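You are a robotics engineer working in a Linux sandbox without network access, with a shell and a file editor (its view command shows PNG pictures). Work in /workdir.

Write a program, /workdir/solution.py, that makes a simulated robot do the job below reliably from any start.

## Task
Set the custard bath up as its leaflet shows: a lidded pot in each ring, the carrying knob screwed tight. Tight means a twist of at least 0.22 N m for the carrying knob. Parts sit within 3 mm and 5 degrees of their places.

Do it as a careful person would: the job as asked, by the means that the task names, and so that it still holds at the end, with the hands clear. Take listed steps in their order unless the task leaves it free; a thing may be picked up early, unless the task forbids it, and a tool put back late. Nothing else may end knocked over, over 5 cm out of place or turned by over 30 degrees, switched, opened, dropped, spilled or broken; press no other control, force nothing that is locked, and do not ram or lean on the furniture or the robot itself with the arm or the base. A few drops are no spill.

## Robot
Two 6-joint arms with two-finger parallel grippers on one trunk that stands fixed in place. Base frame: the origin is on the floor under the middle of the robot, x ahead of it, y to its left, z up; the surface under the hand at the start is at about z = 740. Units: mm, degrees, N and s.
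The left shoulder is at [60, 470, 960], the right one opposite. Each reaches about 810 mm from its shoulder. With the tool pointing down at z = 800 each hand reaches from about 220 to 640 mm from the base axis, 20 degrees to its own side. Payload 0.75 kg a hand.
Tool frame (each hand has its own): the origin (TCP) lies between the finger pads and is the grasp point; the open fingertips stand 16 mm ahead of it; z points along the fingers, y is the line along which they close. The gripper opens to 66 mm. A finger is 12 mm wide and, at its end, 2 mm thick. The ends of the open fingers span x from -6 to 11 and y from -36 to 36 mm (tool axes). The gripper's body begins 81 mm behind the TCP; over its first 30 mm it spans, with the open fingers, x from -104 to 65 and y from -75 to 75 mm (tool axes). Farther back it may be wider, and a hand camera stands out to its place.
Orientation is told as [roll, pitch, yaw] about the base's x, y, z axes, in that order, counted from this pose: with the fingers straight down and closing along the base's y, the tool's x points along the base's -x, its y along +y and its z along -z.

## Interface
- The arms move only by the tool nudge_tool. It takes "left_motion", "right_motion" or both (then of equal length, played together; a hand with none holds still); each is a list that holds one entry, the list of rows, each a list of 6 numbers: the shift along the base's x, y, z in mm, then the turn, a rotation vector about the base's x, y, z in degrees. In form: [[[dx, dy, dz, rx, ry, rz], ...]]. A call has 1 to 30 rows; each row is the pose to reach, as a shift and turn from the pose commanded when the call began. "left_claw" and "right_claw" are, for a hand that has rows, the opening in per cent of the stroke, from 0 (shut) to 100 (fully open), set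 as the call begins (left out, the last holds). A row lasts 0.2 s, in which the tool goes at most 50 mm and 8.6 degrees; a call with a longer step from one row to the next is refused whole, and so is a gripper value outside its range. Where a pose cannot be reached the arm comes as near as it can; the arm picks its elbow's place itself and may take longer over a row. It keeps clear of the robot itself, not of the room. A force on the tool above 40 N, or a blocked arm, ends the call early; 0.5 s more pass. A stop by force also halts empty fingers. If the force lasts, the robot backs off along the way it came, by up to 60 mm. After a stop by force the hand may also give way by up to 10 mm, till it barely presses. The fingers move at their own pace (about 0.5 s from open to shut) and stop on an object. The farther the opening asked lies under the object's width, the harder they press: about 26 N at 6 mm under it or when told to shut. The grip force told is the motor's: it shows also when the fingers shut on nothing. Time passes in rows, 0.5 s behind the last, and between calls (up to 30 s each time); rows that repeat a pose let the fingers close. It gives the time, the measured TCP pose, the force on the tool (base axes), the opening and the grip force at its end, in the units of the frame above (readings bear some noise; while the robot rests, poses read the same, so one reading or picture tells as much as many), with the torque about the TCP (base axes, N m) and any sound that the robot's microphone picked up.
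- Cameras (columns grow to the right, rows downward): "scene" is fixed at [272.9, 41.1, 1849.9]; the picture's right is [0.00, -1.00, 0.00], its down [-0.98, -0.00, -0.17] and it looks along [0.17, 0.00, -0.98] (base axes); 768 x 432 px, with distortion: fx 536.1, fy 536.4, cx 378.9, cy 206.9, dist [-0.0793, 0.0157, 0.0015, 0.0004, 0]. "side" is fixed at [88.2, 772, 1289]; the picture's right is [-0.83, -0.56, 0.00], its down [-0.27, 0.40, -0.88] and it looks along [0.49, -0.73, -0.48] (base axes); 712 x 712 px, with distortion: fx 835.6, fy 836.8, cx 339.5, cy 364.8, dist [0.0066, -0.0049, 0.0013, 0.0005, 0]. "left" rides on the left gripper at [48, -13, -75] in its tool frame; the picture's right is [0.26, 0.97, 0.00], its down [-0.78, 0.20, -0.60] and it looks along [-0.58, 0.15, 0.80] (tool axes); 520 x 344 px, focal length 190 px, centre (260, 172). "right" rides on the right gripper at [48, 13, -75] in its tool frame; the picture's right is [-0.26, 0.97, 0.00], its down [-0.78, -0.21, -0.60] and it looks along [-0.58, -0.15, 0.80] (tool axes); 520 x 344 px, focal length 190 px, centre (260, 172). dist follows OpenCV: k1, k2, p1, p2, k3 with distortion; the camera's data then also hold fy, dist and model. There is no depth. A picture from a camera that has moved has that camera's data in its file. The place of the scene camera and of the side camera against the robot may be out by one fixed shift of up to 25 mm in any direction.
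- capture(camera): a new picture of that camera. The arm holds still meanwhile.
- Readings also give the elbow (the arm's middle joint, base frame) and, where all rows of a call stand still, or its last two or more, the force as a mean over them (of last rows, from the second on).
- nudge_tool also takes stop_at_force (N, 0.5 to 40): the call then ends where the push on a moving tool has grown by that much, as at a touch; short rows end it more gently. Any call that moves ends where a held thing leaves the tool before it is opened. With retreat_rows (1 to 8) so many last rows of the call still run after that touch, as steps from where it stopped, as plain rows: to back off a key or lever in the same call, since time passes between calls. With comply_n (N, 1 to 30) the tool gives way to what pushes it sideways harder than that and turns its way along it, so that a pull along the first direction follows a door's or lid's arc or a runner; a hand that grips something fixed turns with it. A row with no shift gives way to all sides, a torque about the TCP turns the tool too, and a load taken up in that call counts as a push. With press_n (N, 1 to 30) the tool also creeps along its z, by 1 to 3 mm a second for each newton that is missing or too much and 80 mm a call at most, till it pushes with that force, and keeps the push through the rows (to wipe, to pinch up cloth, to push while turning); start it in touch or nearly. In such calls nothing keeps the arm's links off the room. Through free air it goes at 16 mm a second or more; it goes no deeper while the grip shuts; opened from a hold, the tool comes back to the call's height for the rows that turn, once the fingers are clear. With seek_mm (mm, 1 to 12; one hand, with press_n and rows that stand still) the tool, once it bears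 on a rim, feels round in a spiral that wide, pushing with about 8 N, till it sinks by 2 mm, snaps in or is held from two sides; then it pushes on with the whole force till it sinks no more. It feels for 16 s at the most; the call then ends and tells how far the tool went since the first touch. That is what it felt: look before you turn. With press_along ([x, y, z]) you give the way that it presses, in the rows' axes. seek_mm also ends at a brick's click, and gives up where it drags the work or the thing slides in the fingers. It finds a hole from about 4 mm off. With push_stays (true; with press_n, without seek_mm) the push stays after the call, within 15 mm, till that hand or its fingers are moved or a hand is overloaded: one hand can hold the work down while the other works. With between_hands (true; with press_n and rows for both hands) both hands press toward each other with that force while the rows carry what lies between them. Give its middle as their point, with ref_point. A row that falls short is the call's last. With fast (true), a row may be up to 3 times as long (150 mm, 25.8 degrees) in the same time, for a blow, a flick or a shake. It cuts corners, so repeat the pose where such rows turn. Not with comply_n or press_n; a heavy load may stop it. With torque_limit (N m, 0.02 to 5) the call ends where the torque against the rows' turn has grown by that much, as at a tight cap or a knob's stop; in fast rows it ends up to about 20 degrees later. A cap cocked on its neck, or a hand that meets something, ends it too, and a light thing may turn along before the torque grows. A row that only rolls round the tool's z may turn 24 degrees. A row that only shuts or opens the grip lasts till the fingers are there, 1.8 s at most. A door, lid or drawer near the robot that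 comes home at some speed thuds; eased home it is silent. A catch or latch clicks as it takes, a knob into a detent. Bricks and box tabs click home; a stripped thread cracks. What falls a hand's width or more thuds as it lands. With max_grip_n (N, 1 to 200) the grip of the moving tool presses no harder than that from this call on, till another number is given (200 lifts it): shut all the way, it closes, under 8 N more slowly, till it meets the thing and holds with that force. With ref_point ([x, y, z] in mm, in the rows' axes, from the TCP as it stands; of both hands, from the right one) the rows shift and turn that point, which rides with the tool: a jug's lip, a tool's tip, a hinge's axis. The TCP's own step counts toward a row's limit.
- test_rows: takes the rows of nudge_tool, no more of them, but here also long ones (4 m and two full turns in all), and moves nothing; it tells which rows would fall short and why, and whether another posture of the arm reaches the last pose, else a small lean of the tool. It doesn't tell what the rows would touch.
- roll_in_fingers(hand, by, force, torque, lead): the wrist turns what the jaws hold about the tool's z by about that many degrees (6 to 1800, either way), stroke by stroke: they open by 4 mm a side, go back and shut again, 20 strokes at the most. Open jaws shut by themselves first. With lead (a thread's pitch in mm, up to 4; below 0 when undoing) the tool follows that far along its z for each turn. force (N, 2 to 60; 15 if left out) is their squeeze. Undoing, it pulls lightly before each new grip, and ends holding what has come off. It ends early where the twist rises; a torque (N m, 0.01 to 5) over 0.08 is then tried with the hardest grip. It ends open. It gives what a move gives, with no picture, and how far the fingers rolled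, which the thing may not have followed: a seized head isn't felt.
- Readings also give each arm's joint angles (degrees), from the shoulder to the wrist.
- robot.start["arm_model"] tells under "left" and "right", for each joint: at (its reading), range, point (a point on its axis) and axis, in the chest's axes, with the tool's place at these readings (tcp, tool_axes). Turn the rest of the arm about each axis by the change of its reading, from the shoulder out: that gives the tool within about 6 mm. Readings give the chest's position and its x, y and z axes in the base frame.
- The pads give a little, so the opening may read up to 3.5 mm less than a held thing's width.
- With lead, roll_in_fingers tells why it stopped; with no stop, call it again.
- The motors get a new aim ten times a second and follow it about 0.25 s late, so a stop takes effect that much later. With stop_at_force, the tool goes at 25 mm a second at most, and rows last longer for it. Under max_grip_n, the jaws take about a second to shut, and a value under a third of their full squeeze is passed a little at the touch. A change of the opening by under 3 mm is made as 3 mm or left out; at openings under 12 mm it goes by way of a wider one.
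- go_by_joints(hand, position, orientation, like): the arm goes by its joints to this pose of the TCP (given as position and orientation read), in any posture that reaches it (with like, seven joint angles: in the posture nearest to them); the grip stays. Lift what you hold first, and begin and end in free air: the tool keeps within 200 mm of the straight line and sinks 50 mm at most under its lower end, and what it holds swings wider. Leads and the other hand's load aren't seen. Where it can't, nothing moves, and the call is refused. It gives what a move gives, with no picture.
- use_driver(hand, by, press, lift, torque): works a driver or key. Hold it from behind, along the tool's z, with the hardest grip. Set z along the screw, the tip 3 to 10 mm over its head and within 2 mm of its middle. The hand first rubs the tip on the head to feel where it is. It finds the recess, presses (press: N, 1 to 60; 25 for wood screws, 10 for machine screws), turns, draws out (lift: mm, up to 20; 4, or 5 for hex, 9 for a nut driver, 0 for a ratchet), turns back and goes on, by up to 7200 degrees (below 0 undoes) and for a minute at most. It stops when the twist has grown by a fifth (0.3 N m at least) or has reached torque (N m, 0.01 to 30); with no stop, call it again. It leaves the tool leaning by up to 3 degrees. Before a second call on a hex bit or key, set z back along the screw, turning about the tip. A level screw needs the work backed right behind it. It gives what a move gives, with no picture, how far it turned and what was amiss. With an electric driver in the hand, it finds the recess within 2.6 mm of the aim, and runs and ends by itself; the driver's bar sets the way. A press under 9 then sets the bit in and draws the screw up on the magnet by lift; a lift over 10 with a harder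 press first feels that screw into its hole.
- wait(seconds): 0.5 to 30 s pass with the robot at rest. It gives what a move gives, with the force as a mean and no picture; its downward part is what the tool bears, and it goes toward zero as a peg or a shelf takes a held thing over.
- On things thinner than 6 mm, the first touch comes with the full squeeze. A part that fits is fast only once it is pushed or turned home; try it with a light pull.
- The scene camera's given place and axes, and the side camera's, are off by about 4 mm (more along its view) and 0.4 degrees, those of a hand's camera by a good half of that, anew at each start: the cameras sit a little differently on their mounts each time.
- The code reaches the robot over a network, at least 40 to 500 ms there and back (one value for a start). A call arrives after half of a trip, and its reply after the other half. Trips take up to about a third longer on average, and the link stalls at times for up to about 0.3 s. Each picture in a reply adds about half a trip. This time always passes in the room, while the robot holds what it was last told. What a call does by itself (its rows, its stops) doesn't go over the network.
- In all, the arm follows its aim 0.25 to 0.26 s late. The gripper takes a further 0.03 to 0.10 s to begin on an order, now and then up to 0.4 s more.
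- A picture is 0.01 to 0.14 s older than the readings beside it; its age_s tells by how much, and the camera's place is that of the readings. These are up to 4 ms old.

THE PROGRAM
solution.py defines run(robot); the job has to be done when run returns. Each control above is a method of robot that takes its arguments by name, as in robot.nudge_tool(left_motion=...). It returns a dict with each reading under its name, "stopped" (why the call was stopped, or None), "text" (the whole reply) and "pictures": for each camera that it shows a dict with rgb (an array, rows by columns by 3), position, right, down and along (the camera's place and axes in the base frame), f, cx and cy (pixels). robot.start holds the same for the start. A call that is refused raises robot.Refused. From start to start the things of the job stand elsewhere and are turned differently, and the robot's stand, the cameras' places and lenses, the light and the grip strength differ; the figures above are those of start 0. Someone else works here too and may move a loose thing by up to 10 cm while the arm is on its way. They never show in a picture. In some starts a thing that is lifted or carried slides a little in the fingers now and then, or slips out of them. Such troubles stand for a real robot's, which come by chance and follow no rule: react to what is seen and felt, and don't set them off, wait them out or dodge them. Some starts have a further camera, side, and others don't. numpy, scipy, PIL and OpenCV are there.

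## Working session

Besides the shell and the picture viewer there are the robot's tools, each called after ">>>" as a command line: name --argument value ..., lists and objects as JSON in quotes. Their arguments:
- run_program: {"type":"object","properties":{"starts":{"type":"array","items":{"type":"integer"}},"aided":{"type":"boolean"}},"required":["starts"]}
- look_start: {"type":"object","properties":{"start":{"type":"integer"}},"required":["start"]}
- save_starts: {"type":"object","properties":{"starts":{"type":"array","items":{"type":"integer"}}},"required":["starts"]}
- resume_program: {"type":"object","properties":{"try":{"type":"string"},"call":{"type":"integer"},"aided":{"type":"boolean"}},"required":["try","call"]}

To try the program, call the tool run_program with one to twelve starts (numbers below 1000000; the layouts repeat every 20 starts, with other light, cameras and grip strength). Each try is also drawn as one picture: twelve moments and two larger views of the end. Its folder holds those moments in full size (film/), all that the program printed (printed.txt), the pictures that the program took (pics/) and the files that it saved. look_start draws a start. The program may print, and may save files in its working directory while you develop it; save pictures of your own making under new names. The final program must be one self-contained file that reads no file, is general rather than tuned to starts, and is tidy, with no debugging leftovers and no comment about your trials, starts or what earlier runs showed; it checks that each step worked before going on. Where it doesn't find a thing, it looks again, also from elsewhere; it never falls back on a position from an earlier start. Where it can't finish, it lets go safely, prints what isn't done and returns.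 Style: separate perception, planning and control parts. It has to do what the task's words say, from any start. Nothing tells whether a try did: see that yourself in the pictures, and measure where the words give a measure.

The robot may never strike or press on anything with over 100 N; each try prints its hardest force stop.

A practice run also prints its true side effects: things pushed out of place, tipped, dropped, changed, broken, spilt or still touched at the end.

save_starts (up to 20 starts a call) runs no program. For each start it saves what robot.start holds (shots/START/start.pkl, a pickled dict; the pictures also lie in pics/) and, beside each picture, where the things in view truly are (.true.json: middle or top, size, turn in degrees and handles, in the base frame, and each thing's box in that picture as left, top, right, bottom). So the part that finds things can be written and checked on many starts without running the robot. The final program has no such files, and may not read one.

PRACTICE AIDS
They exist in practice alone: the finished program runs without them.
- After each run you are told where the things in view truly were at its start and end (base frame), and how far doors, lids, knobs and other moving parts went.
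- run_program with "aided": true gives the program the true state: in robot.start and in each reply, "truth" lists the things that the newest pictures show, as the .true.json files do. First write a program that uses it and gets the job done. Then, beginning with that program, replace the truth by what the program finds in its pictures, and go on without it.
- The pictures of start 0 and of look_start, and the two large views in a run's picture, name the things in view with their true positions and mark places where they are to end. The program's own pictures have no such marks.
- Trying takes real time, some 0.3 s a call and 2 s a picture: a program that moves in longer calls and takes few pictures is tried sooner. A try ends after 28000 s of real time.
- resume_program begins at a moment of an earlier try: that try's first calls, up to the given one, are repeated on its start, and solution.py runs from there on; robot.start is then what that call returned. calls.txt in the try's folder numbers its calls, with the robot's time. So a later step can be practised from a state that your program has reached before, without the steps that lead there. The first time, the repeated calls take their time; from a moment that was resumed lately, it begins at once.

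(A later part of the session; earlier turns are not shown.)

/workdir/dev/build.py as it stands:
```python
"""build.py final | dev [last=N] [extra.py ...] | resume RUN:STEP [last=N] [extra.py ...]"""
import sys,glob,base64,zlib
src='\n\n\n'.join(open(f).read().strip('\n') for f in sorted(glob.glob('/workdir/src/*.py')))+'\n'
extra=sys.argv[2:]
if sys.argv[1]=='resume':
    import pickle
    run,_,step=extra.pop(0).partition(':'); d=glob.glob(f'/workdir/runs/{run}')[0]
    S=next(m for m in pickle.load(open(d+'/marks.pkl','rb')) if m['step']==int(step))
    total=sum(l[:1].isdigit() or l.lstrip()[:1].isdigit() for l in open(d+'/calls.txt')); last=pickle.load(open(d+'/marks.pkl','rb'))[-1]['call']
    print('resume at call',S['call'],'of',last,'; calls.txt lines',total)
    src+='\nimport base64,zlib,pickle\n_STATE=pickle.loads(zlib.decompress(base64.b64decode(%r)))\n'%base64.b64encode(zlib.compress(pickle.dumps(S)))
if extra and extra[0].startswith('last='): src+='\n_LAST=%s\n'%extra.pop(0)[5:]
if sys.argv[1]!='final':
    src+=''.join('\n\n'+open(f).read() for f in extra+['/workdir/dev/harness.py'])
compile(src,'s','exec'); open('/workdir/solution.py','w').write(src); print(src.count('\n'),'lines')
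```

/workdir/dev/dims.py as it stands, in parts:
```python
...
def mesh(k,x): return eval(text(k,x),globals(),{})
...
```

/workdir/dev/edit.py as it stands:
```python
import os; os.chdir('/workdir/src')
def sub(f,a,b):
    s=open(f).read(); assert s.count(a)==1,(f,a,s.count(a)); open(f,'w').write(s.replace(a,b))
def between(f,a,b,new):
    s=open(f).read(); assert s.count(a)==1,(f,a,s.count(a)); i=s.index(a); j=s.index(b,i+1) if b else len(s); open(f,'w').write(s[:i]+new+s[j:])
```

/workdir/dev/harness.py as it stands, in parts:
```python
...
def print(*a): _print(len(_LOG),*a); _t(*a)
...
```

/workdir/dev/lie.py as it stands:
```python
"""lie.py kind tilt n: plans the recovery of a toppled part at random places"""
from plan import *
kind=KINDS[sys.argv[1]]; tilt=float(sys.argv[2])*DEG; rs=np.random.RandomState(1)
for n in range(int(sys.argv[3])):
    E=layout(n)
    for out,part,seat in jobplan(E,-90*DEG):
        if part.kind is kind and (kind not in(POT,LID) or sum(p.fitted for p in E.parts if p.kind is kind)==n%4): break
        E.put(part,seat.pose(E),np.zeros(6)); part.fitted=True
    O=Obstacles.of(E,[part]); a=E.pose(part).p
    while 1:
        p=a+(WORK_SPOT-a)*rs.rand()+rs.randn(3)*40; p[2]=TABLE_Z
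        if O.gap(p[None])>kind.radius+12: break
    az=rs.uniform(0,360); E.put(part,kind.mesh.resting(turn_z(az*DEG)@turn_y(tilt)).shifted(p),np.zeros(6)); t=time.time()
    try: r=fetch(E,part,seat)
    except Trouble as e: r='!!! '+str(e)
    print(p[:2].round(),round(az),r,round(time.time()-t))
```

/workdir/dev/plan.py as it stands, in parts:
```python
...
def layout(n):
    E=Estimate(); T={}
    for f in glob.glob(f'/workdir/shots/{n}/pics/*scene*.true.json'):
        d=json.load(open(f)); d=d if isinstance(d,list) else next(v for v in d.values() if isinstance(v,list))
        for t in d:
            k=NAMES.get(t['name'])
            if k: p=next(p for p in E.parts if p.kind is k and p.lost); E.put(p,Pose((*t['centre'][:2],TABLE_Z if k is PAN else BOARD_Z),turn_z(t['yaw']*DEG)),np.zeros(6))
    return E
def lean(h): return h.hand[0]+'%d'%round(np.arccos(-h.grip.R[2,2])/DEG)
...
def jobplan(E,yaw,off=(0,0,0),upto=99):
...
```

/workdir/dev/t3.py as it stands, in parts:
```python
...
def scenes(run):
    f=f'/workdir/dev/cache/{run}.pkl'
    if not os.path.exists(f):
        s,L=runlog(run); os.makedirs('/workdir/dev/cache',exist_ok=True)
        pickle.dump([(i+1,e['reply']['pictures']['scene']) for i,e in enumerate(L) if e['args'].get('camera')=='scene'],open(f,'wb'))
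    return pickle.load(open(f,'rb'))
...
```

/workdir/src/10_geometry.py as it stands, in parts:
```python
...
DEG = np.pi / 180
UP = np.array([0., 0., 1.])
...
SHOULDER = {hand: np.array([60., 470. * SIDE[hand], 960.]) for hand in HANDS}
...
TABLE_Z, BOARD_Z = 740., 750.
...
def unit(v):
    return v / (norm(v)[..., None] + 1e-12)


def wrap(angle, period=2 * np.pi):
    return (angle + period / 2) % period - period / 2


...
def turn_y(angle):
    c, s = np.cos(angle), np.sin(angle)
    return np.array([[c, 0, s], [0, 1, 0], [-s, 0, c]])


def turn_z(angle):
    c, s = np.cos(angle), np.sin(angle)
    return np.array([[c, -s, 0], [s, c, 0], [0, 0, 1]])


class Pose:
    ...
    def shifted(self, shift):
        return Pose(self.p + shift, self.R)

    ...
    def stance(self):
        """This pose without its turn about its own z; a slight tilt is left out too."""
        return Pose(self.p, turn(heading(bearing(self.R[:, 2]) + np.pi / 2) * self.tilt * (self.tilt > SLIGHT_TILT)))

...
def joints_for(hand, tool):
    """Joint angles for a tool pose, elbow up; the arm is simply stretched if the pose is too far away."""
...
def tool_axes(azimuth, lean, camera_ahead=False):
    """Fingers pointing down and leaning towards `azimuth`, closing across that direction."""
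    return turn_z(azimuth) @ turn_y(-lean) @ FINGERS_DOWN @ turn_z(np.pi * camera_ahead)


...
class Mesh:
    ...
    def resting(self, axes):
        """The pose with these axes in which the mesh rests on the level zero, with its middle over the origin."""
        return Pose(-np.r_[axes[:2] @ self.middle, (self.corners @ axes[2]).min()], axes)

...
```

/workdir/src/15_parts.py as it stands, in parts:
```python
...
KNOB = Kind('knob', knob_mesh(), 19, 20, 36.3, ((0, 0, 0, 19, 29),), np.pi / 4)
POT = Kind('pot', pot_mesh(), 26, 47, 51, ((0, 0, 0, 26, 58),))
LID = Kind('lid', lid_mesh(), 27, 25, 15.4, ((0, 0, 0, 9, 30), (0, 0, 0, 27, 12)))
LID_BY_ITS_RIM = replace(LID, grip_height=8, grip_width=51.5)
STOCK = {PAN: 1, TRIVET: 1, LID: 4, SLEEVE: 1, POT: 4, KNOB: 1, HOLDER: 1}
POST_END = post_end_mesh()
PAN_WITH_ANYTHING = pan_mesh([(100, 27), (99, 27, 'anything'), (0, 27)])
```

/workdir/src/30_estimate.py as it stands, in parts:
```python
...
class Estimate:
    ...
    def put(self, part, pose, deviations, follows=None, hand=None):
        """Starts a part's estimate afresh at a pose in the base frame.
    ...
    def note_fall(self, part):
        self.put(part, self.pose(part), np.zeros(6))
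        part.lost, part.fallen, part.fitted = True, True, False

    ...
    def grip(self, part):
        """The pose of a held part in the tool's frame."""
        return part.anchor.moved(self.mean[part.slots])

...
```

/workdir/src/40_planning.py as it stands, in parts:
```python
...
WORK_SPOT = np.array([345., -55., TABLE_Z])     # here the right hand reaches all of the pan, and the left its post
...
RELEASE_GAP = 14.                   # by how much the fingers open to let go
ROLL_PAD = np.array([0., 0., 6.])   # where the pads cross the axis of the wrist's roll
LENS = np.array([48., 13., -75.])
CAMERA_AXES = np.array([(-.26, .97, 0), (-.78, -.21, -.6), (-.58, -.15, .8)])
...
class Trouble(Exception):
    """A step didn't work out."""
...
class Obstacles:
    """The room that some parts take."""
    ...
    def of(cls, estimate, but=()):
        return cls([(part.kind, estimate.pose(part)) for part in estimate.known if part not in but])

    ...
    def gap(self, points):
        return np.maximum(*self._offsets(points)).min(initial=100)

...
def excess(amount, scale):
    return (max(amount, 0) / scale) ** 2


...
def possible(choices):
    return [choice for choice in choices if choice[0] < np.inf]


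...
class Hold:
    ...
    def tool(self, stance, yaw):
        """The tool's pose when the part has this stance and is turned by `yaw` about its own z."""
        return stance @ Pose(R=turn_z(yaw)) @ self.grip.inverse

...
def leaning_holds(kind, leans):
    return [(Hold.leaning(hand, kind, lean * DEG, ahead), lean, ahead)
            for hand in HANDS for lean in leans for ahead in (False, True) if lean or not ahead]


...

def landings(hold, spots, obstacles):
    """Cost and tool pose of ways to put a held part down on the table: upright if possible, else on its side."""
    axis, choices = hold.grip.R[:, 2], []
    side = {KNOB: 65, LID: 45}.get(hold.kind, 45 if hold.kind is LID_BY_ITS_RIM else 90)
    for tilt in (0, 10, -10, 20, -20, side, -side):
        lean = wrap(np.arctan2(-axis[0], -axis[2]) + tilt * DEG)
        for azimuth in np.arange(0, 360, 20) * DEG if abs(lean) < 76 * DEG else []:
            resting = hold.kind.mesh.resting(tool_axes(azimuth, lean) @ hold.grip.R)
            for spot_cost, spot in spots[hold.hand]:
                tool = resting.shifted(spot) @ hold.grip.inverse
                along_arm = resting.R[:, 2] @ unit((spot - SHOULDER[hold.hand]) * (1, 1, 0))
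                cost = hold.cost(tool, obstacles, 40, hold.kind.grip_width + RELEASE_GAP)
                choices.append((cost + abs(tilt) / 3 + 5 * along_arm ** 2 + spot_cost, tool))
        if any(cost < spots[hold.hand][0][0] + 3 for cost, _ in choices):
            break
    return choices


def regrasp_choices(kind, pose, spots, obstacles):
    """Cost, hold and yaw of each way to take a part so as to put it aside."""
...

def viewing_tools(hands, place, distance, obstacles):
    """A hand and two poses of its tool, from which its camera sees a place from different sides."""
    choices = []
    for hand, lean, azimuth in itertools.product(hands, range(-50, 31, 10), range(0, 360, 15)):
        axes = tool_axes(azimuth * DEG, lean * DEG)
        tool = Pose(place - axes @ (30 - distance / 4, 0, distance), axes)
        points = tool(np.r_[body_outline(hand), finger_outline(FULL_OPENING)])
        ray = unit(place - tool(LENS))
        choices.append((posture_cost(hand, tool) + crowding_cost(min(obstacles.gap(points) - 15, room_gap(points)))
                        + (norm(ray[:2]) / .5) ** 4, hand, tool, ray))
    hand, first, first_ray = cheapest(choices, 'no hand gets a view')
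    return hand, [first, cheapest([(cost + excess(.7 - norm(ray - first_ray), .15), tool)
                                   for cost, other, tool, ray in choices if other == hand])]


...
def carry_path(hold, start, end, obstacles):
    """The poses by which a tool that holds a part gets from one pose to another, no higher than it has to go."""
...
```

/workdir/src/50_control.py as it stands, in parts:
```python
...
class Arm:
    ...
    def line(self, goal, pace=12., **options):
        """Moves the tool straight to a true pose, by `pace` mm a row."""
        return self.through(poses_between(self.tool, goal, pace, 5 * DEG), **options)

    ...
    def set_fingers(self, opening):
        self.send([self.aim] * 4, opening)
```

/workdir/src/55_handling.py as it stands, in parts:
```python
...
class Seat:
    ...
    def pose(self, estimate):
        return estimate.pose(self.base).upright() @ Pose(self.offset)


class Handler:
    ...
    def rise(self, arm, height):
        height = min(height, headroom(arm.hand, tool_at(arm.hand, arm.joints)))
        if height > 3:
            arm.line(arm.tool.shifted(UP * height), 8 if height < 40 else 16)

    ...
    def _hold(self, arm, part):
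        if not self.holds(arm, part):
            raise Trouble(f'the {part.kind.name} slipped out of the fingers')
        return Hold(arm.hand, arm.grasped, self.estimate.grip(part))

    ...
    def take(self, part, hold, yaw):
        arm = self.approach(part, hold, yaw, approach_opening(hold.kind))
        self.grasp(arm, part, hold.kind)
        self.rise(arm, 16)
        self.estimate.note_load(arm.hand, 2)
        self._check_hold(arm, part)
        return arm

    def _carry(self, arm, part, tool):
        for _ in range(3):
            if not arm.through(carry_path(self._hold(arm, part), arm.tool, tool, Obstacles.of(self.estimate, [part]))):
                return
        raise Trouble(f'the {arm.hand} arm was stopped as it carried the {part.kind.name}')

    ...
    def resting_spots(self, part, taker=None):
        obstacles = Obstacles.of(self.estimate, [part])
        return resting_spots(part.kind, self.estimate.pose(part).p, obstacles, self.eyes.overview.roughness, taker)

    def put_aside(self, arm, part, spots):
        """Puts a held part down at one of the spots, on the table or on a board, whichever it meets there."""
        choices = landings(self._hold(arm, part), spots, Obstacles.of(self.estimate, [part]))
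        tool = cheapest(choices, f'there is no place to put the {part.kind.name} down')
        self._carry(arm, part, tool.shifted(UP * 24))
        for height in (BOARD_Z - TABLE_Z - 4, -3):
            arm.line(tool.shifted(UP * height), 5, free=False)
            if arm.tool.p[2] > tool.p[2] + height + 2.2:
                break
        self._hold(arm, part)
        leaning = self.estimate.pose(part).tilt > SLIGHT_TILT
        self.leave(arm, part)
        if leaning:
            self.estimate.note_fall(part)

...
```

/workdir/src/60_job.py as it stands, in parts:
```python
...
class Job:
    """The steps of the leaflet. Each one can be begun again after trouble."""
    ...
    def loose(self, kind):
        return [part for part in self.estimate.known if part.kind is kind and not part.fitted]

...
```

```bash
cd /workdir/dev; cat > /tmp/k.py <<'E'
import sys; sys.path.insert(0,'/workdir/dev')
from plan import *
kind=KNOB; E=layout(0)
for out,part,seat in jobplan(E,-90*DEG):
    if part.kind is kind: break
    E.put(part,seat.pose(E),np.zeros(6)); part.fitted=True
O=Obstacles.of(E,[part]); pose=kind.mesh.resting(turn_z(194*DEG)@turn_y(60*DEG)).shifted((485,-178,740))
spots=resting_spots(kind,pose.p,O,lambda *a:0,'right'); print(spots)
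R=sorted(regrasp_choices(kind,pose,spots,O),key=lambda c:c[0])
for c,h,y in R:
    t0=h.tool(pose.stance(),y).shifted(UP*16); print(round(c,1),lean(h),joints_for(h.hand,t0)/DEG, t0.R[:,2])
    for c2,t1 in sorted(possible(landings(h,spots,O)),key=lambda c:c[0])[:5]:
        try: n=len(carry_path(h,t0,t1.shifted(UP*24),O))
        except Trouble: n=None
        print('    ',round(c2,1),joints_for(h.hand,t1)/DEG,n)
E
python /tmp/k.py
```

```text
{'left': [(np.float64(5.094217608645632), array([280., 150., 740.])), (np.float64(5.21855186053744), array([280., 130., 740.])), (np.float64(6.032668852921327), array([280., 110., 740.]))], 'right': [(np.float64(1.3915945231669584), array([ 360., -270.,  740.])), (np.float64(1.5698575175989875), array([ 340., -290.,  740.])), (np.float64(1.707689357116901), array([ 360., -290.,  740.]))]}
17.4 r70 [  38.77   54.96   56.4    -9.86   83.42 -159.65] [-0.09 -0.29 -0.95]
     7.8 [ 60.29  43.59 109.65 -50.56  75.54 156.33] None
     8.4 [ 64.05  39.37 122.9  -67.24  65.65 161.09] None
     8.5 [ 60.99  39.96 120.86 -69.36  65.29 159.2 ] None
     9.3 [ 60.22  33.25 125.51 -64.5   56.64 154.73] None
     9.4 [ 57.23  34.04 123.19 -66.04  56.26 152.51] None
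19.1 r60 [ 39.78  48.38  68.87 -13.81  68.55  23.47] [ 0.07 -0.23 -0.97]
     8.2 [  4.01  33.29 128.4   69.96  54.19  22.66] 29
     8.2 [ 58.05  35.09 122.82 -65.78  56.27 -26.6 ] 29
     8.2 [  3.76  34.69 124.02  67.79  55.34  26.03] 30
     8.9 [  8.69  31.31 135.5   97.25  47.01  17.18] 31
     9.0 [  4.89  30.28 140.07  96.65  48.19  12.55] 31
20.5 r70 [38.57 56.47 53.58 -9.88 84.67 19.94] [-0.09 -0.29 -0.95]
     11.2 [  4.18  33.13 128.46  70.04  54.17  22.8 ] 28
     11.2 [ 57.89  34.94 122.88 -65.86  56.25 -26.73] 30
     11.3 [  3.92  34.54 124.07  67.86  55.32  26.17] 29
     12.1 [  8.87  31.16 135.48  97.27  46.95  17.41] 30
     12.2 [  5.09  30.12 140.06  96.7   48.13  12.78] 31
```

```bash
cd /workdir/dev; python - <<'E'
from edit import *
sub('15_parts.py',"LID_BY_ITS_RIM = replace(LID, grip_height=8, grip_width=51.5)\n","LID_BY_ITS_RIM = replace(LID, grip_height=8, grip_width=51.5)\nKNOB_BY_ITS_BOSS = replace(KNOB, grip_height=7, grip_width=20)\n")
between('40_planning.py',"def landings(hold","def viewing_tools",'''def landings(hold, start, spots, obstacles):
    """Cost and tool pose of ways to put down a part held at `start`: upright if possible, else on its side."""
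    axis, roll, choices = hold.grip.R[:, 2], joints_for(hold.hand, start)[5], []
    side = SIDE_TILTS.get(hold.kind, 90)
    for tilt in (0, 10, -10, 20, -20, side, -side):
        lean = wrap(np.arctan2(-axis[0], -axis[2]) + tilt * DEG)
        for azimuth in np.arange(0, 360, 20) * DEG if abs(lean) < 76 * DEG else []:
            resting = hold.kind.mesh.resting(tool_axes(azimuth, lean) @ hold.grip.R)
            for spot_cost, spot in spots[hold.hand]:
                tool = resting.shifted(spot) @ hold.grip.inverse
                along_arm = resting.R[:, 2] @ unit((spot - SHOULDER[hold.hand]) * (1, 1, 0))
                cost = hold.cost(tool, obstacles, 40, hold.kind.grip_width + RELEASE_GAP)
                cost += excess(abs(joints_for(hold.hand, tool)[5] - roll) - 120 * DEG, 30 * DEG)
                choices.append((cost + abs(tilt) / 3 + 5 * along_arm ** 2 + spot_cost, tool))
        if any(cost < spots[hold.hand][0][0] + 3 for cost, _ in choices):
            break
    return choices


def regrasp_choices(kind, pose, spots, obstacles):
    """Cost, hold and yaw of each way to take a part so as to put it aside."""
    choices = []
    for grasped, (least, most) in REGRASP_LEANS.get(kind, {kind: (0, 180)}).items():
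        leans = [lean for lean in range(least, most + 1, 10) if abs(lean - pose.tilt / DEG) < 70]
        for hold, lean, _ in leaning_holds(grasped, leans):
            taking, yaw = hold.taking(pose, obstacles)
            if taking < np.inf:
                ways_down = landings(hold, hold.tool(pose.stance(), yaw), spots, obstacles)
                choices.append((taking + min((cost for cost, _ in ways_down), default=np.inf) + lean / 40, hold, yaw))
    return possible(choices)


''')
sub('40_planning.py',"LENS = np.array(","""# In degrees: how far the fingers may lean from the axis of a toppled part, and how a part is laid on its side.
REGRASP_LEANS = {LID: {LID: (0, 70), LID_BY_ITS_RIM: (60, 180)}, KNOB: {KNOB: (0, 120), KNOB_BY_ITS_BOSS: (120, 180)}}
SIDE_TILTS = {KNOB: 65, LID: 45, LID_BY_ITS_RIM: 45}
LENS = np.array(""")
sub('55_handling.py',"landings(self._hold(arm, part), spots,","landings(self._hold(arm, part), arm.tool, spots,")
s=open('/workdir/dev/plan.py').read().replace("landings(h,spots,O)","landings(h,t0,spots,O)"); open('/workdir/dev/plan.py','w').write(s)
E
( (timeout 550 python lie.py knob 180 8; python lie.py knob 90 8; python lie.py sleeve 90 8) > /tmp/a.txt 2>&1 &  (timeout 550 python lie.py knob 60 12; python lie.py pot 90 10; python lie.py lid 132 8) > /tmp/b.txt 2>&1; wait); cat /tmp/a.txt /tmp/b.txt
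```

```text
[ 485. -178.] 194 knob (inf r150>342,-284 t89) (inf r60>340,-292 t9) r0:0.0/27 2
[ 440. -160.] 288 knob (inf r150>332,-277 t89) (inf r50>358,-288 t9) r0:0.1/28 2
[ 553. -143.] 7 knob (inf r130>562,-364 t90) (inf r70>539,-472 t10) r0:0.1/36 2
[ 468. -119.] 252 knob (inf r140>348,-280 t90) (inf r50>360,-290) r0:0.0/27 2
[ 666. -249.] 193 knob (inf r130>542,-455 t90) (inf r40>540,-470) r0:0.0/36 2
[ 483. -146.] 334 knob (inf r150>342,-304 t89) (inf r60>340,-290) r0:0.0/27 2
[ 523. -139.] 318 knob (inf r150>332,-277 t89) (inf r70>338,-287 t10) r0:0.1/29 2
[ 495. -162.] 224 knob (inf r140>332,-297 t90) (inf r50>340,-310) r0:0.0/28 2
[ 485. -178.] 194 knob (inf r100>349,-281 t65) (inf r50>340,-290) r0:0.0/27 2
[ 440. -160.] 288 knob (inf r70>338,-287 t10) r0:0.1/29 1
[ 553. -143.] 7 knob (inf r110>333,-298 t65) (inf r30>340,-290) r0:0.0/27 2
[ 468. -119.] 252 !!! cannot take knob 0
[ 666. -249.] 193 knob (inf r60>539,-472 t9) r0:0.1/36 1
[ 483. -146.] 334 knob (inf r70>338,-287 t10) r0:0.1/29 1
[ 523. -139.] 318 knob (inf r80>337,-285 t20) r0:0.3/29 1
[ 495. -162.] 224 knob (inf r70>338,-287 t10) r0:0.1/29 1
[462.  65.] 194 sleeve (inf l60>281,130 t9) l25:2.1/46 2
[434.  48.] 316 !!! cannot take sleeve 0
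[566. 261.] 71 sleeve (inf l50>281,149 t9) l25:2.0/39 2
[449.  63.] 300 sleeve (inf l100>285,134 t90) (inf l80>282,150 t20) l25:2.0/46 3
[574. 234.] 161 sleeve (inf l80>282,150 t20) l25:2.0/46 2
[551. 126.] 207 sleeve l40:4.7/28 1
[581. 226.] 37 sleeve (inf l90>274,145 t90) l35:3.6/44 2
[474. 152.] 239 sleeve (inf l50>281,149 t9) l25:2.0/39 3
[ 485. -178.] 194 knob (inf r60>340,-292 t9) r0:0.0/27 1
[ 440. -160.] 288 knob (inf r50>360,-290) r0:0.0/27 1
[ 553. -143.] 7 knob (inf r70>338,-287 t10) r0:0.1/29 1
[ 468. -119.] 252 !!! cannot take knob 0
[ 666. -249.] 193 knob (inf r30>540,-470) r0:0.0/36 1
[ 483. -146.] 334 knob (inf r50>360,-290) r0:0.0/27 1
[ 523. -139.] 318 knob (inf r60>340,-290) r0:0.0/27 1
[ 495. -162.] 224 knob (inf r40>340,-310) r0:0.0/28 1
[ 586. -173.] 85 knob (inf r60>520,-470) r0:0.0/36 1
[ 480. -107.] 6 knob (inf r60>360,-290) r0:0.0/27 1
[ 650. -258.] 303 knob (inf r70>540,-465 t20) r0:0.2/36 1
[ 680. -199.] 349 knob (inf r100>353,-278 t65) (inf r30>360,-290) r0:0.0/27 2
[ 419. -188.] 161 pot (inf r50>280,150) l15:2.0/24 2
[ 491. -248.] 207 pot (inf r90>281,140 t19) l5:1.5/31 2
[ 433. -217.] 37 pot (inf r70>440,-249) r5:1.1/24 2
[ 404. -215.] 334 pot (7.3 r50>420,-270) r5:1.0/24 3
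[ 411. -189.] 325 pot (inf r60>280,145 t9) l15:2.0/37 2
[ 445. -214.] 327 pot (inf r60>280,145 t9) l5:1.2/30 3
[ 476. -326.] 303 pot (inf r90>418,-280 t19) r5:1.2/41 2
[ 508. -351.] 349 pot (inf r70>460,-370) r5:1.0/29 3
[ 420. -228.] 5 pot (inf r60>280,145 t9) l15:2.0/37 2
[ 610. -214.] 73 pot (inf r90>281,140 t19) l5:1.5/31 2
[313. 137.] 74 lid (inf l80>351,183 t45) l15:0.9/30 2
[458. 134.] 207 lid (inf l100>408,176 t45) l10:0.6/25 2
[422. 320.] 37 lid (inf l100>289,153 t45) (8.7 l30>280,150) r30:3.1/26 4
[380. 270.] 239 lid (inf l80>289,153 t45) l30:3.2/42 2
[417. 205.] 85 lid (inf l100>351,183 t45) l15:0.9/30 2
[409. 101.] 6 lid (inf l100>351,183 t45) l5:0.4/27 2
[455. 249.] 303 lid (inf l100>289,153 t45) (8.7 l30>280,150) r30:3.1/26 4
[505. 347.] 349 !!! cannot take lid 1
```

```bash
cd /workdir/dev; cat > x_side.py <<'E'
# practice fixture: lays the first part of each kind on its side, so that the righting code gets exercised
_TILT={'sleeve':88,'knob':65,'pot':85,'lid':118}; _fetch=Job.fetch
def _lay(self,part,seat):
    H,E,k=self.handler,self.estimate,part.kind
    rs=np.random.RandomState(int(E.pose(part).p[0]*1000))
    if k.name not in _TILT or (k in (POT,LID) and len(self.loose(k))>1 and rs.rand()>.4): return _fetch(self,part,seat)
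    tilt=_TILT.pop(k.name); pose=E.pose(part); O=Obstacles.of(E,[part]); C=[]
    for _ in range(300):
        p=pose.p+(WORK_SPOT-pose.p)*rs.rand()+rs.randn(3)*40; p[2]=TABLE_Z
        if O.gap(p[None])<k.radius+35: continue
        for hold,lean,_ in leaning_holds(k,range(0,61,15)):
            c,yaw=hold.taking(pose,O)
            if c>15: continue
            axis=hold.grip.R[:,2]; t0=hold.tool(pose.stance(),yaw).shifted(UP*16)
            for s,az in itertools.product((1,-1),range(0,360,30)):
                l=wrap(np.arctan2(-axis[0],-axis[2])+s*tilt*DEG)
                if abs(l)>72*DEG: continue
                t=k.mesh.resting(tool_axes(az*DEG,l)@hold.grip.R).shifted(p)@hold.grip.inverse
                if hold.cost(t,O,40,k.grip_width+14)<12: C.append((hold,yaw,t0,t))
        C=[C[i] for i in rs.permutation(len(C))]
        for hold,yaw,t0,t in C[:6]:
            try: carry_path(hold,t0,t.shifted(UP*24),O)
            except Trouble: continue
            arm=H.take(part,hold,yaw); H._carry(arm,part,t.shifted(UP*24)); arm.line(t.shifted(UP*11),5,free=False)
            arm.set_fingers(66); print('FIXTURE laid',k.name,E.pose(part).p); E.note_fall(part); H.rise(arm,60)
            raise Trouble('fixture')
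        C=[]
    return _fetch(self,part,seat)
Job.fetch=_lay
E
cd ..; python dev/build.py dev dev/x_side.py
```

```text
2335 lines
```

>>> run_program --starts '[0,1,2,4,5,6]' --aided true

```text
start 0: the program ran to its end; ended at 1451 s after 681 calls; force stops 0; side effects: none; picture: runs/021_start0/film.png
truly, at the start (base frame, mm): water bath pan middle [546.0, -28.0, 802.0], turned -86.0 degrees; perforated steel trivet middle [584.0, 329.0, 764.0], turned -98.0 degrees; spacer sleeve middle [601.0, 181.0, 757.0], turned -98.0 degrees; four-ring pot holder middle [610.0, -385.0, 783.0], turned -90.0 degrees; custard pot middle [540.0, -230.0, 779.0], turned -90.0 degrees; pot lid middle [494.0, 195.0, 765.0], turned -98.0 degrees; custard pot middle [455.0, -230.0, 779.0], turned -90.0 degrees; pot lid middle [420.0, 210.0, 765.0], turned -98.0 degrees; custard pot middle [455.0, -315.0, 779.0], turned -90.0 degrees; pot lid middle [431.0, 294.0, 765.0], turned -98.0 degrees; custard pot middle [455.0, -400.0, 779.0], turned -90.0 degrees; pot lid middle [443.0, 378.0, 765.0], turned -98.0 degrees; carrying knob middle [640.0, -235.0, 764.0], turned -90.0 degrees; pot board middle [555.0, -330.0, 745.0], turned -90.0 degrees; trivet board middle [536.0, 295.0, 745.0], turned -98.0 degrees
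truly, at the end (base frame, mm): water bath pan middle [527.0, -33.0, 802.0], turned -89.0 degrees; perforated steel trivet middle [527.0, -32.0, 759.0], turned -55.0 degrees; spacer sleeve middle [527.0, -33.0, 780.0], turned 35.0 degrees; four-ring pot holder middle [527.0, -33.0, 820.0], turned 1.0 degrees; custard pot middle [485.0, 6.0, 783.0], turned -157.0 degrees; pot lid middle [485.0, 6.0, 821.0], turned -115.0 degrees; custard pot middle [567.0, 8.0, 783.0], turned 82.0 degrees; pot lid middle [567.0, 8.0, 821.0], turned 165.0 degrees; custard pot middle [568.0, -73.0, 783.0], turned 64.0 degrees; pot lid middle [567.0, -74.0, 821.0], turned -45.0 degrees; custard pot middle [487.0, -74.0, 783.0], turned -47.0 degrees; pot lid middle [486.0, -74.0, 821.0], turned 75.0 degrees; carrying knob middle [527.0, -33.0, 868.0], turned -48.0 degrees; checked napkin middle [475.0, -644.0, 758.0], its own corners [[512.0, -611.0, 741.0], [571.0, -702.0, 741.0], [487.0, -741.0, 741.0], [345.0, -535.0, 741.0]], 28% lying open; pot board middle [555.0, -330.0, 745.0], turned -90.0 degrees; trivet board middle [536.0, 295.0, 745.0], turned -98.0 degrees
104 FIXTURE laid sleeve [536.6 107.5 764.1]
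105 fixture; trying again
115   made out sleeve [496.  98. 748.] tilt 1 score 0.93 true [498.0, 94.0, 747.0] 180
198 FIXTURE laid knob [ 537.2 -115.   761. ]
199 fixture; trying again
211   made out knob [ 536. -125.  755.] tilt 58 score 0.86 true [537.0, -129.0, 756.0] 58
314    ! ['stopped in row 10 (right hand): the torque grew by the amount asked; the commanded pose is now the measured one']
324   twist 0.484
406 FIXTURE laid pot [ 432.6 -238.3  775.1]
407 fixture; trying again
418   made out pot [ 459. -254.  776.] tilt 89 score 0.77 true [459.0, -258.0, 776.0] 89
426   made out pot [ 449. -308.  756.] tilt 73 score 0.40 true [459.0, -258.0, 776.0] 89
436   made out pot [416. 204. 750.] tilt 105 score 0.59 true [386.0, -22.0, 783.0] 0
445   made out pot [ 458. -254.  776.] tilt 90 score 0.77 true [459.0, -258.0, 776.0] 89
681 pics 189 clock 1451 real s 1702 cpu 74

start 1: the program ran to its end; ended at 1425 s after 624 calls; force stops 3, the hardest at 45 N; side effects: none; picture: runs/021_start1/film.png
truly, at the start (base frame, mm): water bath pan middle [479.0, -31.0, 802.0], turned -91.0 degrees; perforated steel trivet middle [588.0, 340.0, 764.0], turned -95.0 degrees; spacer sleeve middle [613.0, 192.0, 757.0], turned -95.0 degrees; four-ring pot holder middle [616.0, -392.0, 783.0], turned -89.0 degrees; custard pot middle [544.0, -238.0, 779.0], turned -89.0 degrees; pot lid middle [506.0, 201.0, 765.0], turned -95.0 degrees; custard pot middle [459.0, -239.0, 779.0], turned -89.0 degrees; pot lid middle [431.0, 212.0, 765.0], turned -95.0 degrees; custard pot middle [460.0, -324.0, 779.0], turned -89.0 degrees; pot lid middle [438.0, 296.0, 765.0], turned -95.0 degrees; custard pot middle [461.0, -409.0, 779.0], turned -89.0 degrees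; pot lid middle [445.0, 381.0, 765.0], turned -95.0 degrees; carrying knob middle [644.0, -242.0, 764.0], turned -89.0 degrees; pot board middle [560.0, -338.0, 745.0], turned -89.0 degrees
truly, at the end (base frame, mm): water bath pan middle [348.0, -61.0, 802.0], turned -93.0 degrees; perforated steel trivet middle [348.0, -61.0, 759.0], turned -145.0 degrees; spacer sleeve middle [348.0, -61.0, 780.0], turned 25.0 degrees; four-ring pot holder middle [348.0, -61.0, 820.0], turned -3.0 degrees; custard pot middle [308.0, -19.0, 783.0], turned -160.0 degrees; pot lid middle [506.0, 201.0, 765.0], turned -95.0 degrees; custard pot middle [392.0, -23.0, 783.0], turned 71.0 degrees; pot lid middle [432.0, 211.0, 765.0], turned -95.0 degrees; custard pot middle [447.0, -167.0, 765.0], turned -105.0 degrees; pot lid middle [440.0, 295.0, 765.0], turned -95.0 degrees; custard pot middle [386.0, -106.0, 783.0], turned 20.0 degrees; pot lid middle [445.0, 381.0, 765.0], turned -95.0 degrees; carrying knob middle [348.0, -61.0, 868.0], turned -152.0 degrees; checked napkin middle [475.0, -644.0, 758.0], its own corners [[512.0, -611.0, 741.0], [571.0, -702.0, 741.0], [487.0, -741.0, 741.0], [345.0, -535.0, 741.0]], 28% lying open; trivet board middle [542.0, 303.0, 745.0], turned -95.0 degrees; pot board middle [560.0, -338.0, 745.0], turned -89.0 degrees
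made out knob [ 218. -507.  766.] tilt 78 score 0.06 true [524.0, -110.0, 756.0] 58
244   made out knob [ 525. -111.  754.] tilt 58 score 0.79 true [524.0, -110.0, 756.0] 58
253   made out knob [ 525. -111.  754.] tilt 58 score 0.77 true [524.0, -110.0, 756.0] 58
354    ! ['stopped in row 11 (right hand): the torque grew by the amount asked; the commanded pose is now the measured one']
360   twist 0.421
440 FIXTURE laid pot [ 452.4 -237.3  774.8]
441 fixture; trying again
450   made out pot [ 427. -218.  775.] tilt 90 score 0.65 true [426.0, -218.0, 776.0] 90
458   made out pot [ 429. -286.  847.] tilt 73 score 0.36 true [426.0, -218.0, 776.0] 90
468   made out pot [438. 298. 743.] tilt 162 score 0.71 true [392.0, -23.0, 783.0] 0
478   made out pot [ 427. -218.  776.] tilt 89 score 0.68 true [426.0, -218.0, 776.0] 90
514 the pot is not where it should be; trying again
524 the pot is not where it should be; trying again
534   made out pot [280. 531. 765.] tilt 83 score 0.52 true [308.0, -19.0, 783.0] 0
541   made out pot [496. 196. 747.] tilt 165 score 0.58 true [392.0, -23.0, 783.0] 0
548   made out pot [439. 292. 745.] tilt 171 score 0.69 true [392.0, -23.0, 783.0] 0
557    ! ['stopped in row 5 (left hand): the force on the tool passed its limit at 42 N (the readings are from after the stop); the commanded pose is now the measured on
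558 something stops the fingers at the pot; trying again
567 the pot is not where it should be; trying again
577   made out pot [264. 536. 765.] tilt 85 score 0.48 true [308.0, -19.0, 783.0] 0
584   made out pot [307. 533. 769.] tilt 80 score 0.45 true [308.0, -19.0, 783.0] 0
591   made out pot [432. 207. 745.] tilt 177 score 0.68 true [392.0, -23.0, 783.0] 0
599   made out pot [439. 293. 744.] tilt 173 score 0.70 true [392.0, -23.0, 783.0] 0
608    ! ['stopped in row 4 (left hand): the force on the tool passed its limit at 42 N (the readings are from after the stop); the commanded pose is now the measured on
609 something stops the fingers at the pot; trying again
621    ! ['stopped in row 4 (left hand): the force on the tool passed its limit at 45 N (the readings are from after the stop); the commanded pose is now the measured on
622 Giving up: something stops the fingers at the pot. Not done: set pot 4 in its ring; put the lid on pot 1; put the lid on pot 2; put the lid on pot 3; put the lid on pot 4; look the bath over; slide the pan back to where it stood; take the hands clear.
624 pics 166 clock 1425 real s 1564 cpu 97

start 2: the program ran to its end; ended at 1036 s after 495 calls; force stops 0; side effects: none; picture: runs/021_start2/film.png
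truly, at the start (base frame, mm): water bath pan middle [542.0, -20.0, 802.0], turned -81.0 degrees; perforated steel trivet middle [588.0, 345.0, 764.0], turned -97.0 degrees; spacer sleeve middle [608.0, 197.0, 757.0], turned -97.0 degrees; four-ring pot holder middle [606.0, -387.0, 783.0], turned -88.0 degrees; custard pot middle [530.0, -235.0, 779.0], turned -88.0 degrees; pot lid middle [500.0, 209.0, 765.0], turned -97.0 degrees; custard pot middle [445.0, -238.0, 779.0], turned -88.0 degrees; pot lid middle [427.0, 223.0, 765.0], turned -97.0 degrees; custard pot middle [449.0, -323.0, 779.0], turned -88.0 degrees; pot lid middle [436.0, 307.0, 765.0], turned -97.0 degrees; custard pot middle [452.0, -408.0, 779.0], turned -88.0 degrees; pot lid middle [446.0, 392.0, 765.0], turned -97.0 degrees; carrying knob middle [630.0, -236.0, 764.0], turned -88.0 degrees; pot board middle [549.0, -334.0, 745.0], turned -88.0 degrees; trivet board middle [541.0, 310.0, 745.0], turned -97.0 degrees
truly, at the end (base frame, mm): water bath pan middle [348.0, -61.0, 802.0], turned -90.0 degrees; perforated steel trivet middle [348.0, -62.0, 759.0], turned -58.0 degrees; spacer sleeve middle [348.0, -61.0, 780.0], turned 89.0 degrees; four-ring pot holder middle [348.0, -61.0, 820.0], turned 0.0 degrees; custard pot middle [306.0, -21.0, 783.0], turned -148.0 degrees; pot lid middle [500.0, 209.0, 765.0], turned -97.0 degrees; custard pot middle [388.0, -20.0, 783.0], turned 82.0 degrees; pot lid middle [427.0, 223.0, 765.0], turned -97.0 degrees; custard pot middle [389.0, -103.0, 783.0], turned -18.0 degrees; pot lid middle [436.0, 307.0, 765.0], turned -97.0 degrees; custard pot middle [436.0, -295.0, 776.0], turned -31.0 degrees; pot lid middle [446.0, 392.0, 765.0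], turned -97.0 degrees; carrying knob middle [348.0, -61.0, 868.0], turned 174.0 degrees; checked napkin middle [475.0, -644.0, 758.0], its own corners [[512.0, -611.0, 741.0], [571.0, -702.0, 741.0], [487.0, -741.0, 741.0], [345.0, -535.0, 741.0]], 28% lying open; pot board middle [549.0, -334.0, 745.0], turned -88.0 degrees; trivet board middle [541.0, 310.0, 745.0], turned -97.0 degrees
104 FIXTURE laid sleeve [523.  105.7 764.4]
105 fixture; trying again
116   made out sleeve [489.  77. 748.] tilt 1 score 0.92 true [491.0, 73.0, 747.0] 180
202 FIXTURE laid knob [ 652.1 -219.5  764.1]
203 fixture; trying again
213   made out knob [ 366. -561.  749.] tilt 97 score 0.43 true [641.0, -234.0, 766.0] 58
221   made out knob [ 642. -226.  768.] tilt 46 score 0.71 true [641.0, -234.0, 766.0] 58
230   made out knob [ 644. -226.  765.] tilt 59 score 0.84 true [641.0, -234.0, 766.0] 58
329    ! ['stopped in row 10 (right hand): the torque grew by the amount asked; the commanded pose is now the measured one']
343   twist 0.421
450 FIXTURE laid pot [ 452.6 -261.1  778.6]
451 fixture; trying again
461   made out pot [ 437. -290.  774.] tilt 88 score 0.67 true [436.0, -295.0, 776.0] 89
469   made out pot [ 447. -386.  793.] tilt 80 score 0.36 true [436.0, -295.0, 776.0] 89
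479   made out pot [427. 221. 745.] tilt 170 score 0.70 true [388.0, -20.0, 783.0] 0
488   made out pot [ 439. -290.  778.] tilt 84 score 0.64 true [436.0, -295.0, 776.0] 89
488 no hand can take the pot where it is; trying again
492 no hand can take the pot where it is; trying again
493 no hand can take the pot where it is; trying again
494 no hand can take the pot where it is; trying again
495 Giving up: no hand can take the pot where it is. Not done: set pot 4 in its ring; put the lid on pot 1; put the lid on pot 2; put the lid on pot 3; put the lid on pot 4; look the bath over; slide the pan back to where it stood; take the hands clear.
495 pics 130 clock 1033 real s 1264 cpu 58

start 4: the program ran to its end; ended at 220 s after 118 calls; force stops 0; side effects: none; picture: runs/021_start4/film.png
truly, at the start (base frame, mm): water bath pan middle [479.0, -23.0, 802.0], turned -82.0 degrees; perforated steel trivet middle [579.0, 346.0, 764.0], turned -92.0 degrees; spacer sleeve middle [613.0, 200.0, 757.0], turned -92.0 degrees; four-ring pot holder middle [600.0, -389.0, 783.0], turned -89.0 degrees; custard pot middle [527.0, -235.0, 779.0], turned -89.0 degrees; pot lid middle [505.0, 203.0, 765.0], turned -92.0 degrees; custard pot middle [442.0, -237.0, 779.0], turned -89.0 degrees; pot lid middle [430.0, 210.0, 765.0], turned -92.0 degrees; custard pot middle [444.0, -322.0, 779.0], turned -89.0 degrees; pot lid middle [432.0, 295.0, 765.0], turned -92.0 degrees; custard pot middle [446.0, -407.0, 779.0], turned -89.0 degrees; pot lid middle [434.0, 380.0, 765.0], turned -92.0 degrees; carrying knob middle [627.0, -238.0, 764.0], turned -89.0 degrees; trivet board middle [535.0, 307.0, 745.0], turned -92.0 degrees; pot board middle [544.0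, -335.0, 745.0], turned -89.0 degrees
truly, at the end (base frame, mm): water bath pan middle [356.0, -59.0, 802.0], turned -86.0 degrees; perforated steel trivet middle [355.0, -59.0, 759.0], turned 162.0 degrees; spacer sleeve middle [589.0, 112.0, 747.0], turned 98.0 degrees; four-ring pot holder middle [600.0, -389.0, 783.0], turned -89.0 degrees; custard pot middle [527.0, -235.0, 779.0], turned -89.0 degrees; pot lid middle [505.0, 203.0, 765.0], turned -92.0 degrees; custard pot middle [442.0, -237.0, 779.0], turned -89.0 degrees; pot lid middle [430.0, 210.0, 765.0], turned -92.0 degrees; custard pot middle [444.0, -322.0, 779.0], turned -89.0 degrees; pot lid middle [432.0, 295.0, 765.0], turned -92.0 degrees; custard pot middle [446.0, -407.0, 779.0], turned -89.0 degrees; pot lid middle [434.0, 380.0, 765.0], turned -92.0 degrees; carrying knob middle [627.0, -238.0, 764.0], turned -89.0 degrees; checked napkin middle [475.0, -644.0, 758.0], its own corners [[512.0, -611.0, 741.0], [571.0, -702.0, 741.0], [487.0, -741.0, 741.0], [345.0, -535.0, 741.0]], 28% lying open; pot board middle [544.0, -335.0, 745.0], turned -89.0 degrees; trivet board middle [535.0, 307.0, 745.0], turned -92.0 degrees
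99 FIXTURE laid sleeve [628.7 120.2 766.9]
100 fixture; trying again
111   made out sleeve [586. 112. 749.] tilt 179 score 0.91 true [589.0, 112.0, 747.0] 180
111 no hand can take the sleeve where it is; trying again
115 no hand can take the sleeve where it is; trying again
116 no hand can take the sleeve where it is; trying again
117 no hand can take the sleeve where it is; trying again
118 Giving up: no hand can take the sleeve where it is. Not done: put the sleeve on the post; put the holder on the post; start the knob on its thread; screw the knob tight; set pot 1 in its ring; set pot 2 in its ring; set pot 3 in its ring; set pot 4 in its ring; put the lid on pot 1; put the lid on pot 2; put the lid on pot 3; put the lid on pot 4; look the bath over; slide the pan back to where it stood; take the hands clear.
118 pics 36 clock 217 real s 239 cpu 19

start 5: the program ran to its end; ended at 1572 s after 722 calls; force stops 0; side effects: none; picture: runs/021_start5/film.png
truly, at the start (base frame, mm): water bath pan middle [493.0, -20.0, 802.0], turned -79.0 degrees; perforated steel trivet middle [592.0, 340.0, 764.0], turned -96.0 degrees; spacer sleeve middle [613.0, 192.0, 757.0], turned -96.0 degrees; four-ring pot holder middle [622.0, -392.0, 783.0], turned -89.0 degrees; custard pot middle [549.0, -238.0, 779.0], turned -89.0 degrees; pot lid middle [506.0, 204.0, 765.0], turned -96.0 degrees; custard pot middle [464.0, -239.0, 779.0], turned -89.0 degrees; pot lid middle [432.0, 217.0, 765.0], turned -96.0 degrees; custard pot middle [466.0, -324.0, 779.0], turned -89.0 degrees; pot lid middle [441.0, 301.0, 765.0], turned -96.0 degrees; custard pot middle [467.0, -409.0, 779.0], turned -89.0 degrees; pot lid middle [450.0, 386.0, 765.0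], turned -96.0 degrees; carrying knob middle [649.0, -241.0, 764.0], turned -89.0 degrees; pot board middle [566.0, -337.0, 745.0], turned -89.0 degrees; checked napkin middle [475.0, -644.0, 758.0], its own corners [[512.0, -611.0, 741.0], [571.0, -702.0, 741.0], [487.0, -741.0, 741.0], [345.0, -535.0, 741.0]], 28% lying open; trivet board middle [545.0, 305.0, 745.0], turned -96.0 degrees
truly, at the end (base frame, mm): water bath pan middle [502.0, -20.0, 802.0], turned -82.0 degrees; perforated steel trivet middle [502.0, -20.0, 759.0], turned -143.0 degrees; spacer sleeve middle [502.0, -20.0, 780.0], turned 73.0 degrees; four-ring pot holder middle [502.0, -20.0, 820.0], turned 8.0 degrees; custard pot middle [455.0, 14.0, 783.0], turned -147.0 degrees; pot lid middle [455.0, 15.0, 821.0], turned -113.0 degrees; custard pot middle [536.0, 25.0, 783.0], turned 84.0 degrees; pot lid middle [538.0, 25.0, 821.0], turned -113.0 degrees; custard pot middle [548.0, -56.0, 783.0], turned 65.0 degrees; pot lid middle [548.0, -57.0, 821.0], turned -53.0 degrees; custard pot middle [467.0, -66.0, 783.0], turned -36.0 degrees; pot lid middle [465.0, -66.0, 821.0], turned 76.0 degrees; carrying knob middle [502.0, -20.0, 868.0], turned -138.0 degrees; checked napkin middle [475.0, -644.0, 758.0], its own corners [[512.0, -611.0, 741.0], [571.0, -702.0, 741.0], [487.0, -741.0, 741.0], [345.0, -535.0, 741.0]], 28% lying open; trivet board middle [545.0, 305.0, 745.0], turned -96.0 degrees; pot board middle [566.0, -337.0, 745.0], turned -89.0 degrees
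100 FIXTURE laid sleeve [544.1 133.5 765.6]
101 fixture; trying again
112   made out sleeve [514. 107. 748.] tilt 1 score 0.93
194 FIXTURE laid knob [530.3 -37.2 763.4]
195 fixture; trying again
204   made out knob [ 348. -570.  764.] tilt 89 score 0.37 true [535.0, 13.0, 759.0] 90
216   made out knob [535.  19. 759.] tilt 90 score 0.85 true [535.0, 13.0, 759.0] 90
345    ! ['stopped in row 9 (right hand): the torque grew by the amount asked; the commanded pose is now the measured one']
360   twist 0.426
442 FIXTURE laid pot [ 435.3 -297.5  774.4]
443 fixture; trying again
452   made out pot [ 406. -332.  765.] tilt 90 score 0.74 true [401.0, -337.0, 766.0] 90
460   made out pot [ 460. -352.  784.] tilt 76 score 0.41 true [467.0, -409.0, 779.0] 0
470   made out pot [441. 302. 744.] tilt 174 score 0.64 true [383.0, -21.0, 783.0] 0
479   made out pot [ 405. -332.  763.] tilt 90 score 0.65 true [401.0, -337.0, 766.0] 90
722 pics 196 clock 1571 real s 1828 cpu 91

start 6: the program ran to its end; ended at 1071 s after 538 calls; force stops 0; side effects: none; picture: runs/021_start6/film.png
truly, at the start (base frame, mm): water bath pan middle [547.0, -17.0, 802.0], turned -85.0 degrees; perforated steel trivet middle [574.0, 338.0, 764.0], turned -86.0 degrees; spacer sleeve middle [622.0, 197.0, 757.0], turned -86.0 degrees; four-ring pot holder middle [610.0, -385.0, 783.0], turned -90.0 degrees; custard pot middle [540.0, -230.0, 779.0], turned -90.0 degrees; pot lid middle [514.0, 188.0, 765.0], turned -86.0 degrees; custard pot middle [455.0, -230.0, 779.0], turned -90.0 degrees; pot lid middle [439.0, 188.0, 765.0], turned -86.0 degrees; custard pot middle [455.0, -315.0, 779.0], turned -90.0 degrees; pot lid middle [433.0, 272.0, 765.0], turned -86.0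 degrees; custard pot middle [455.0, -400.0, 779.0], turned -90.0 degrees; pot lid middle [426.0, 357.0, 765.0], turned -86.0 degrees; carrying knob middle [640.0, -235.0, 764.0], turned -90.0 degrees; pot board middle [555.0, -330.0, 745.0], turned -90.0 degrees
truly, at the end (base frame, mm): water bath pan middle [350.0, -58.0, 802.0], turned -90.0 degrees; perforated steel trivet middle [350.0, -58.0, 759.0], turned 174.0 degrees; spacer sleeve middle [350.0, -59.0, 780.0], turned 81.0 degrees; four-ring pot holder middle [350.0, -58.0, 820.0], turned 0.0 degrees; custard pot middle [309.0, -16.0, 783.0], turned -148.0 degrees; pot lid middle [514.0, 188.0, 765.0], turned -86.0 degrees; custard pot middle [391.0, -19.0, 783.0], turned 80.0 degrees; pot lid middle [439.0, 188.0, 765.0], turned -86.0 degrees; custard pot middle [432.0, -294.0, 775.0], turned 174.0 degrees; pot lid middle [433.0, 273.0, 765.0], turned -86.0 degrees; custard pot middle [455.0, -400.0, 779.0], turned -90.0 degrees; pot lid middle [426.0, 357.0, 765.0], turned -86.0 degrees; carrying knob middle [350.0, -58.0, 868.0], turned -65.0 degrees; checked napkin middle [475.0, -644.0, 758.0], its own corners [[512.0, -611.0, 741.0], [571.0, -702.0, 741.0], [487.0, -741.0, 741.0], [345.0, -535.0, 741.0]], 28% lying open; trivet board middle [534.0, 295.0, 745.0], turned -86.0 degrees; pot board middle [555.0, -330.0, 745.0], turned -90.0 degrees
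103 FIXTURE laid sleeve [595.8 108.  765.3]
104 fixture; trying again
116   made out sleeve [551. 103. 747.] tilt 1 score 0.89 true [557.0, 108.0, 747.0] 180
201 FIXTURE laid knob [ 648.1 -231.6  762.4]
202 fixture; trying again
213   made out knob [ 639. -231.  765.] tilt 58 score 0.89 true [646.0, -228.0, 766.0] 58
316    ! ['stopped in row 16 (right hand): the torque grew by the amount asked; the commanded pose is now the measured one']
322   twist 0.425
402 FIXTURE laid pot [ 437.  -327.4  777.8]
403 fixture; trying again
413   made out pot [ 425. -296.  774.] tilt 85 score 0.83 true [432.0, -294.0, 775.0] 87
420 the pot is not where it should be; trying again
429 the pot is not where it should be; trying again
441   made out pot [436. 179. 745.] tilt 173 score 0.71 true [391.0, -19.0, 783.0] 0
450   made out pot [ 425. -297.  774.] tilt 85 score 0.81 true [432.0, -294.0, 775.0] 87
457 the pot is not where it should be; trying again
467   made out pot [197. 558. 768.] tilt 75 score 0.46 true [309.0, -16.0, 783.0] 0
477   made out pot [437. 178. 745.] tilt 174 score 0.73 true [391.0, -19.0, 783.0] 0
487   made out pot [ 425. -297.  774.] tilt 85 score 0.79 true [432.0, -294.0, 775.0] 87
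494 the pot is not where it should be; trying again
505   made out pot [192. 544. 751.] tilt 104 score 0.43 true [309.0, -16.0, 783.0] 0
512   made out pot [275. 528. 762.] tilt 83 score 0.50 true [309.0, -16.0, 783.0] 0
519   made out pot [436. 178. 745.] tilt 174 score 0.72 true [391.0, -19.0, 783.0] 0
528   made out pot [ 425. -297.  774.] tilt 85 score 0.79 true [432.0, -294.0, 775.0] 87
535 Giving up: the pot is not where it should be. Not done: set pot 3 in its ring; set pot 4 in its ring; put the lid on pot 1; put the lid on pot 2; put the lid on pot 3; put the lid on pot 4; look the bath over; slide the pan back to where it stood; take the hands clear.
538 pics 138 clock 1071 real s 1231 cpu 67
```

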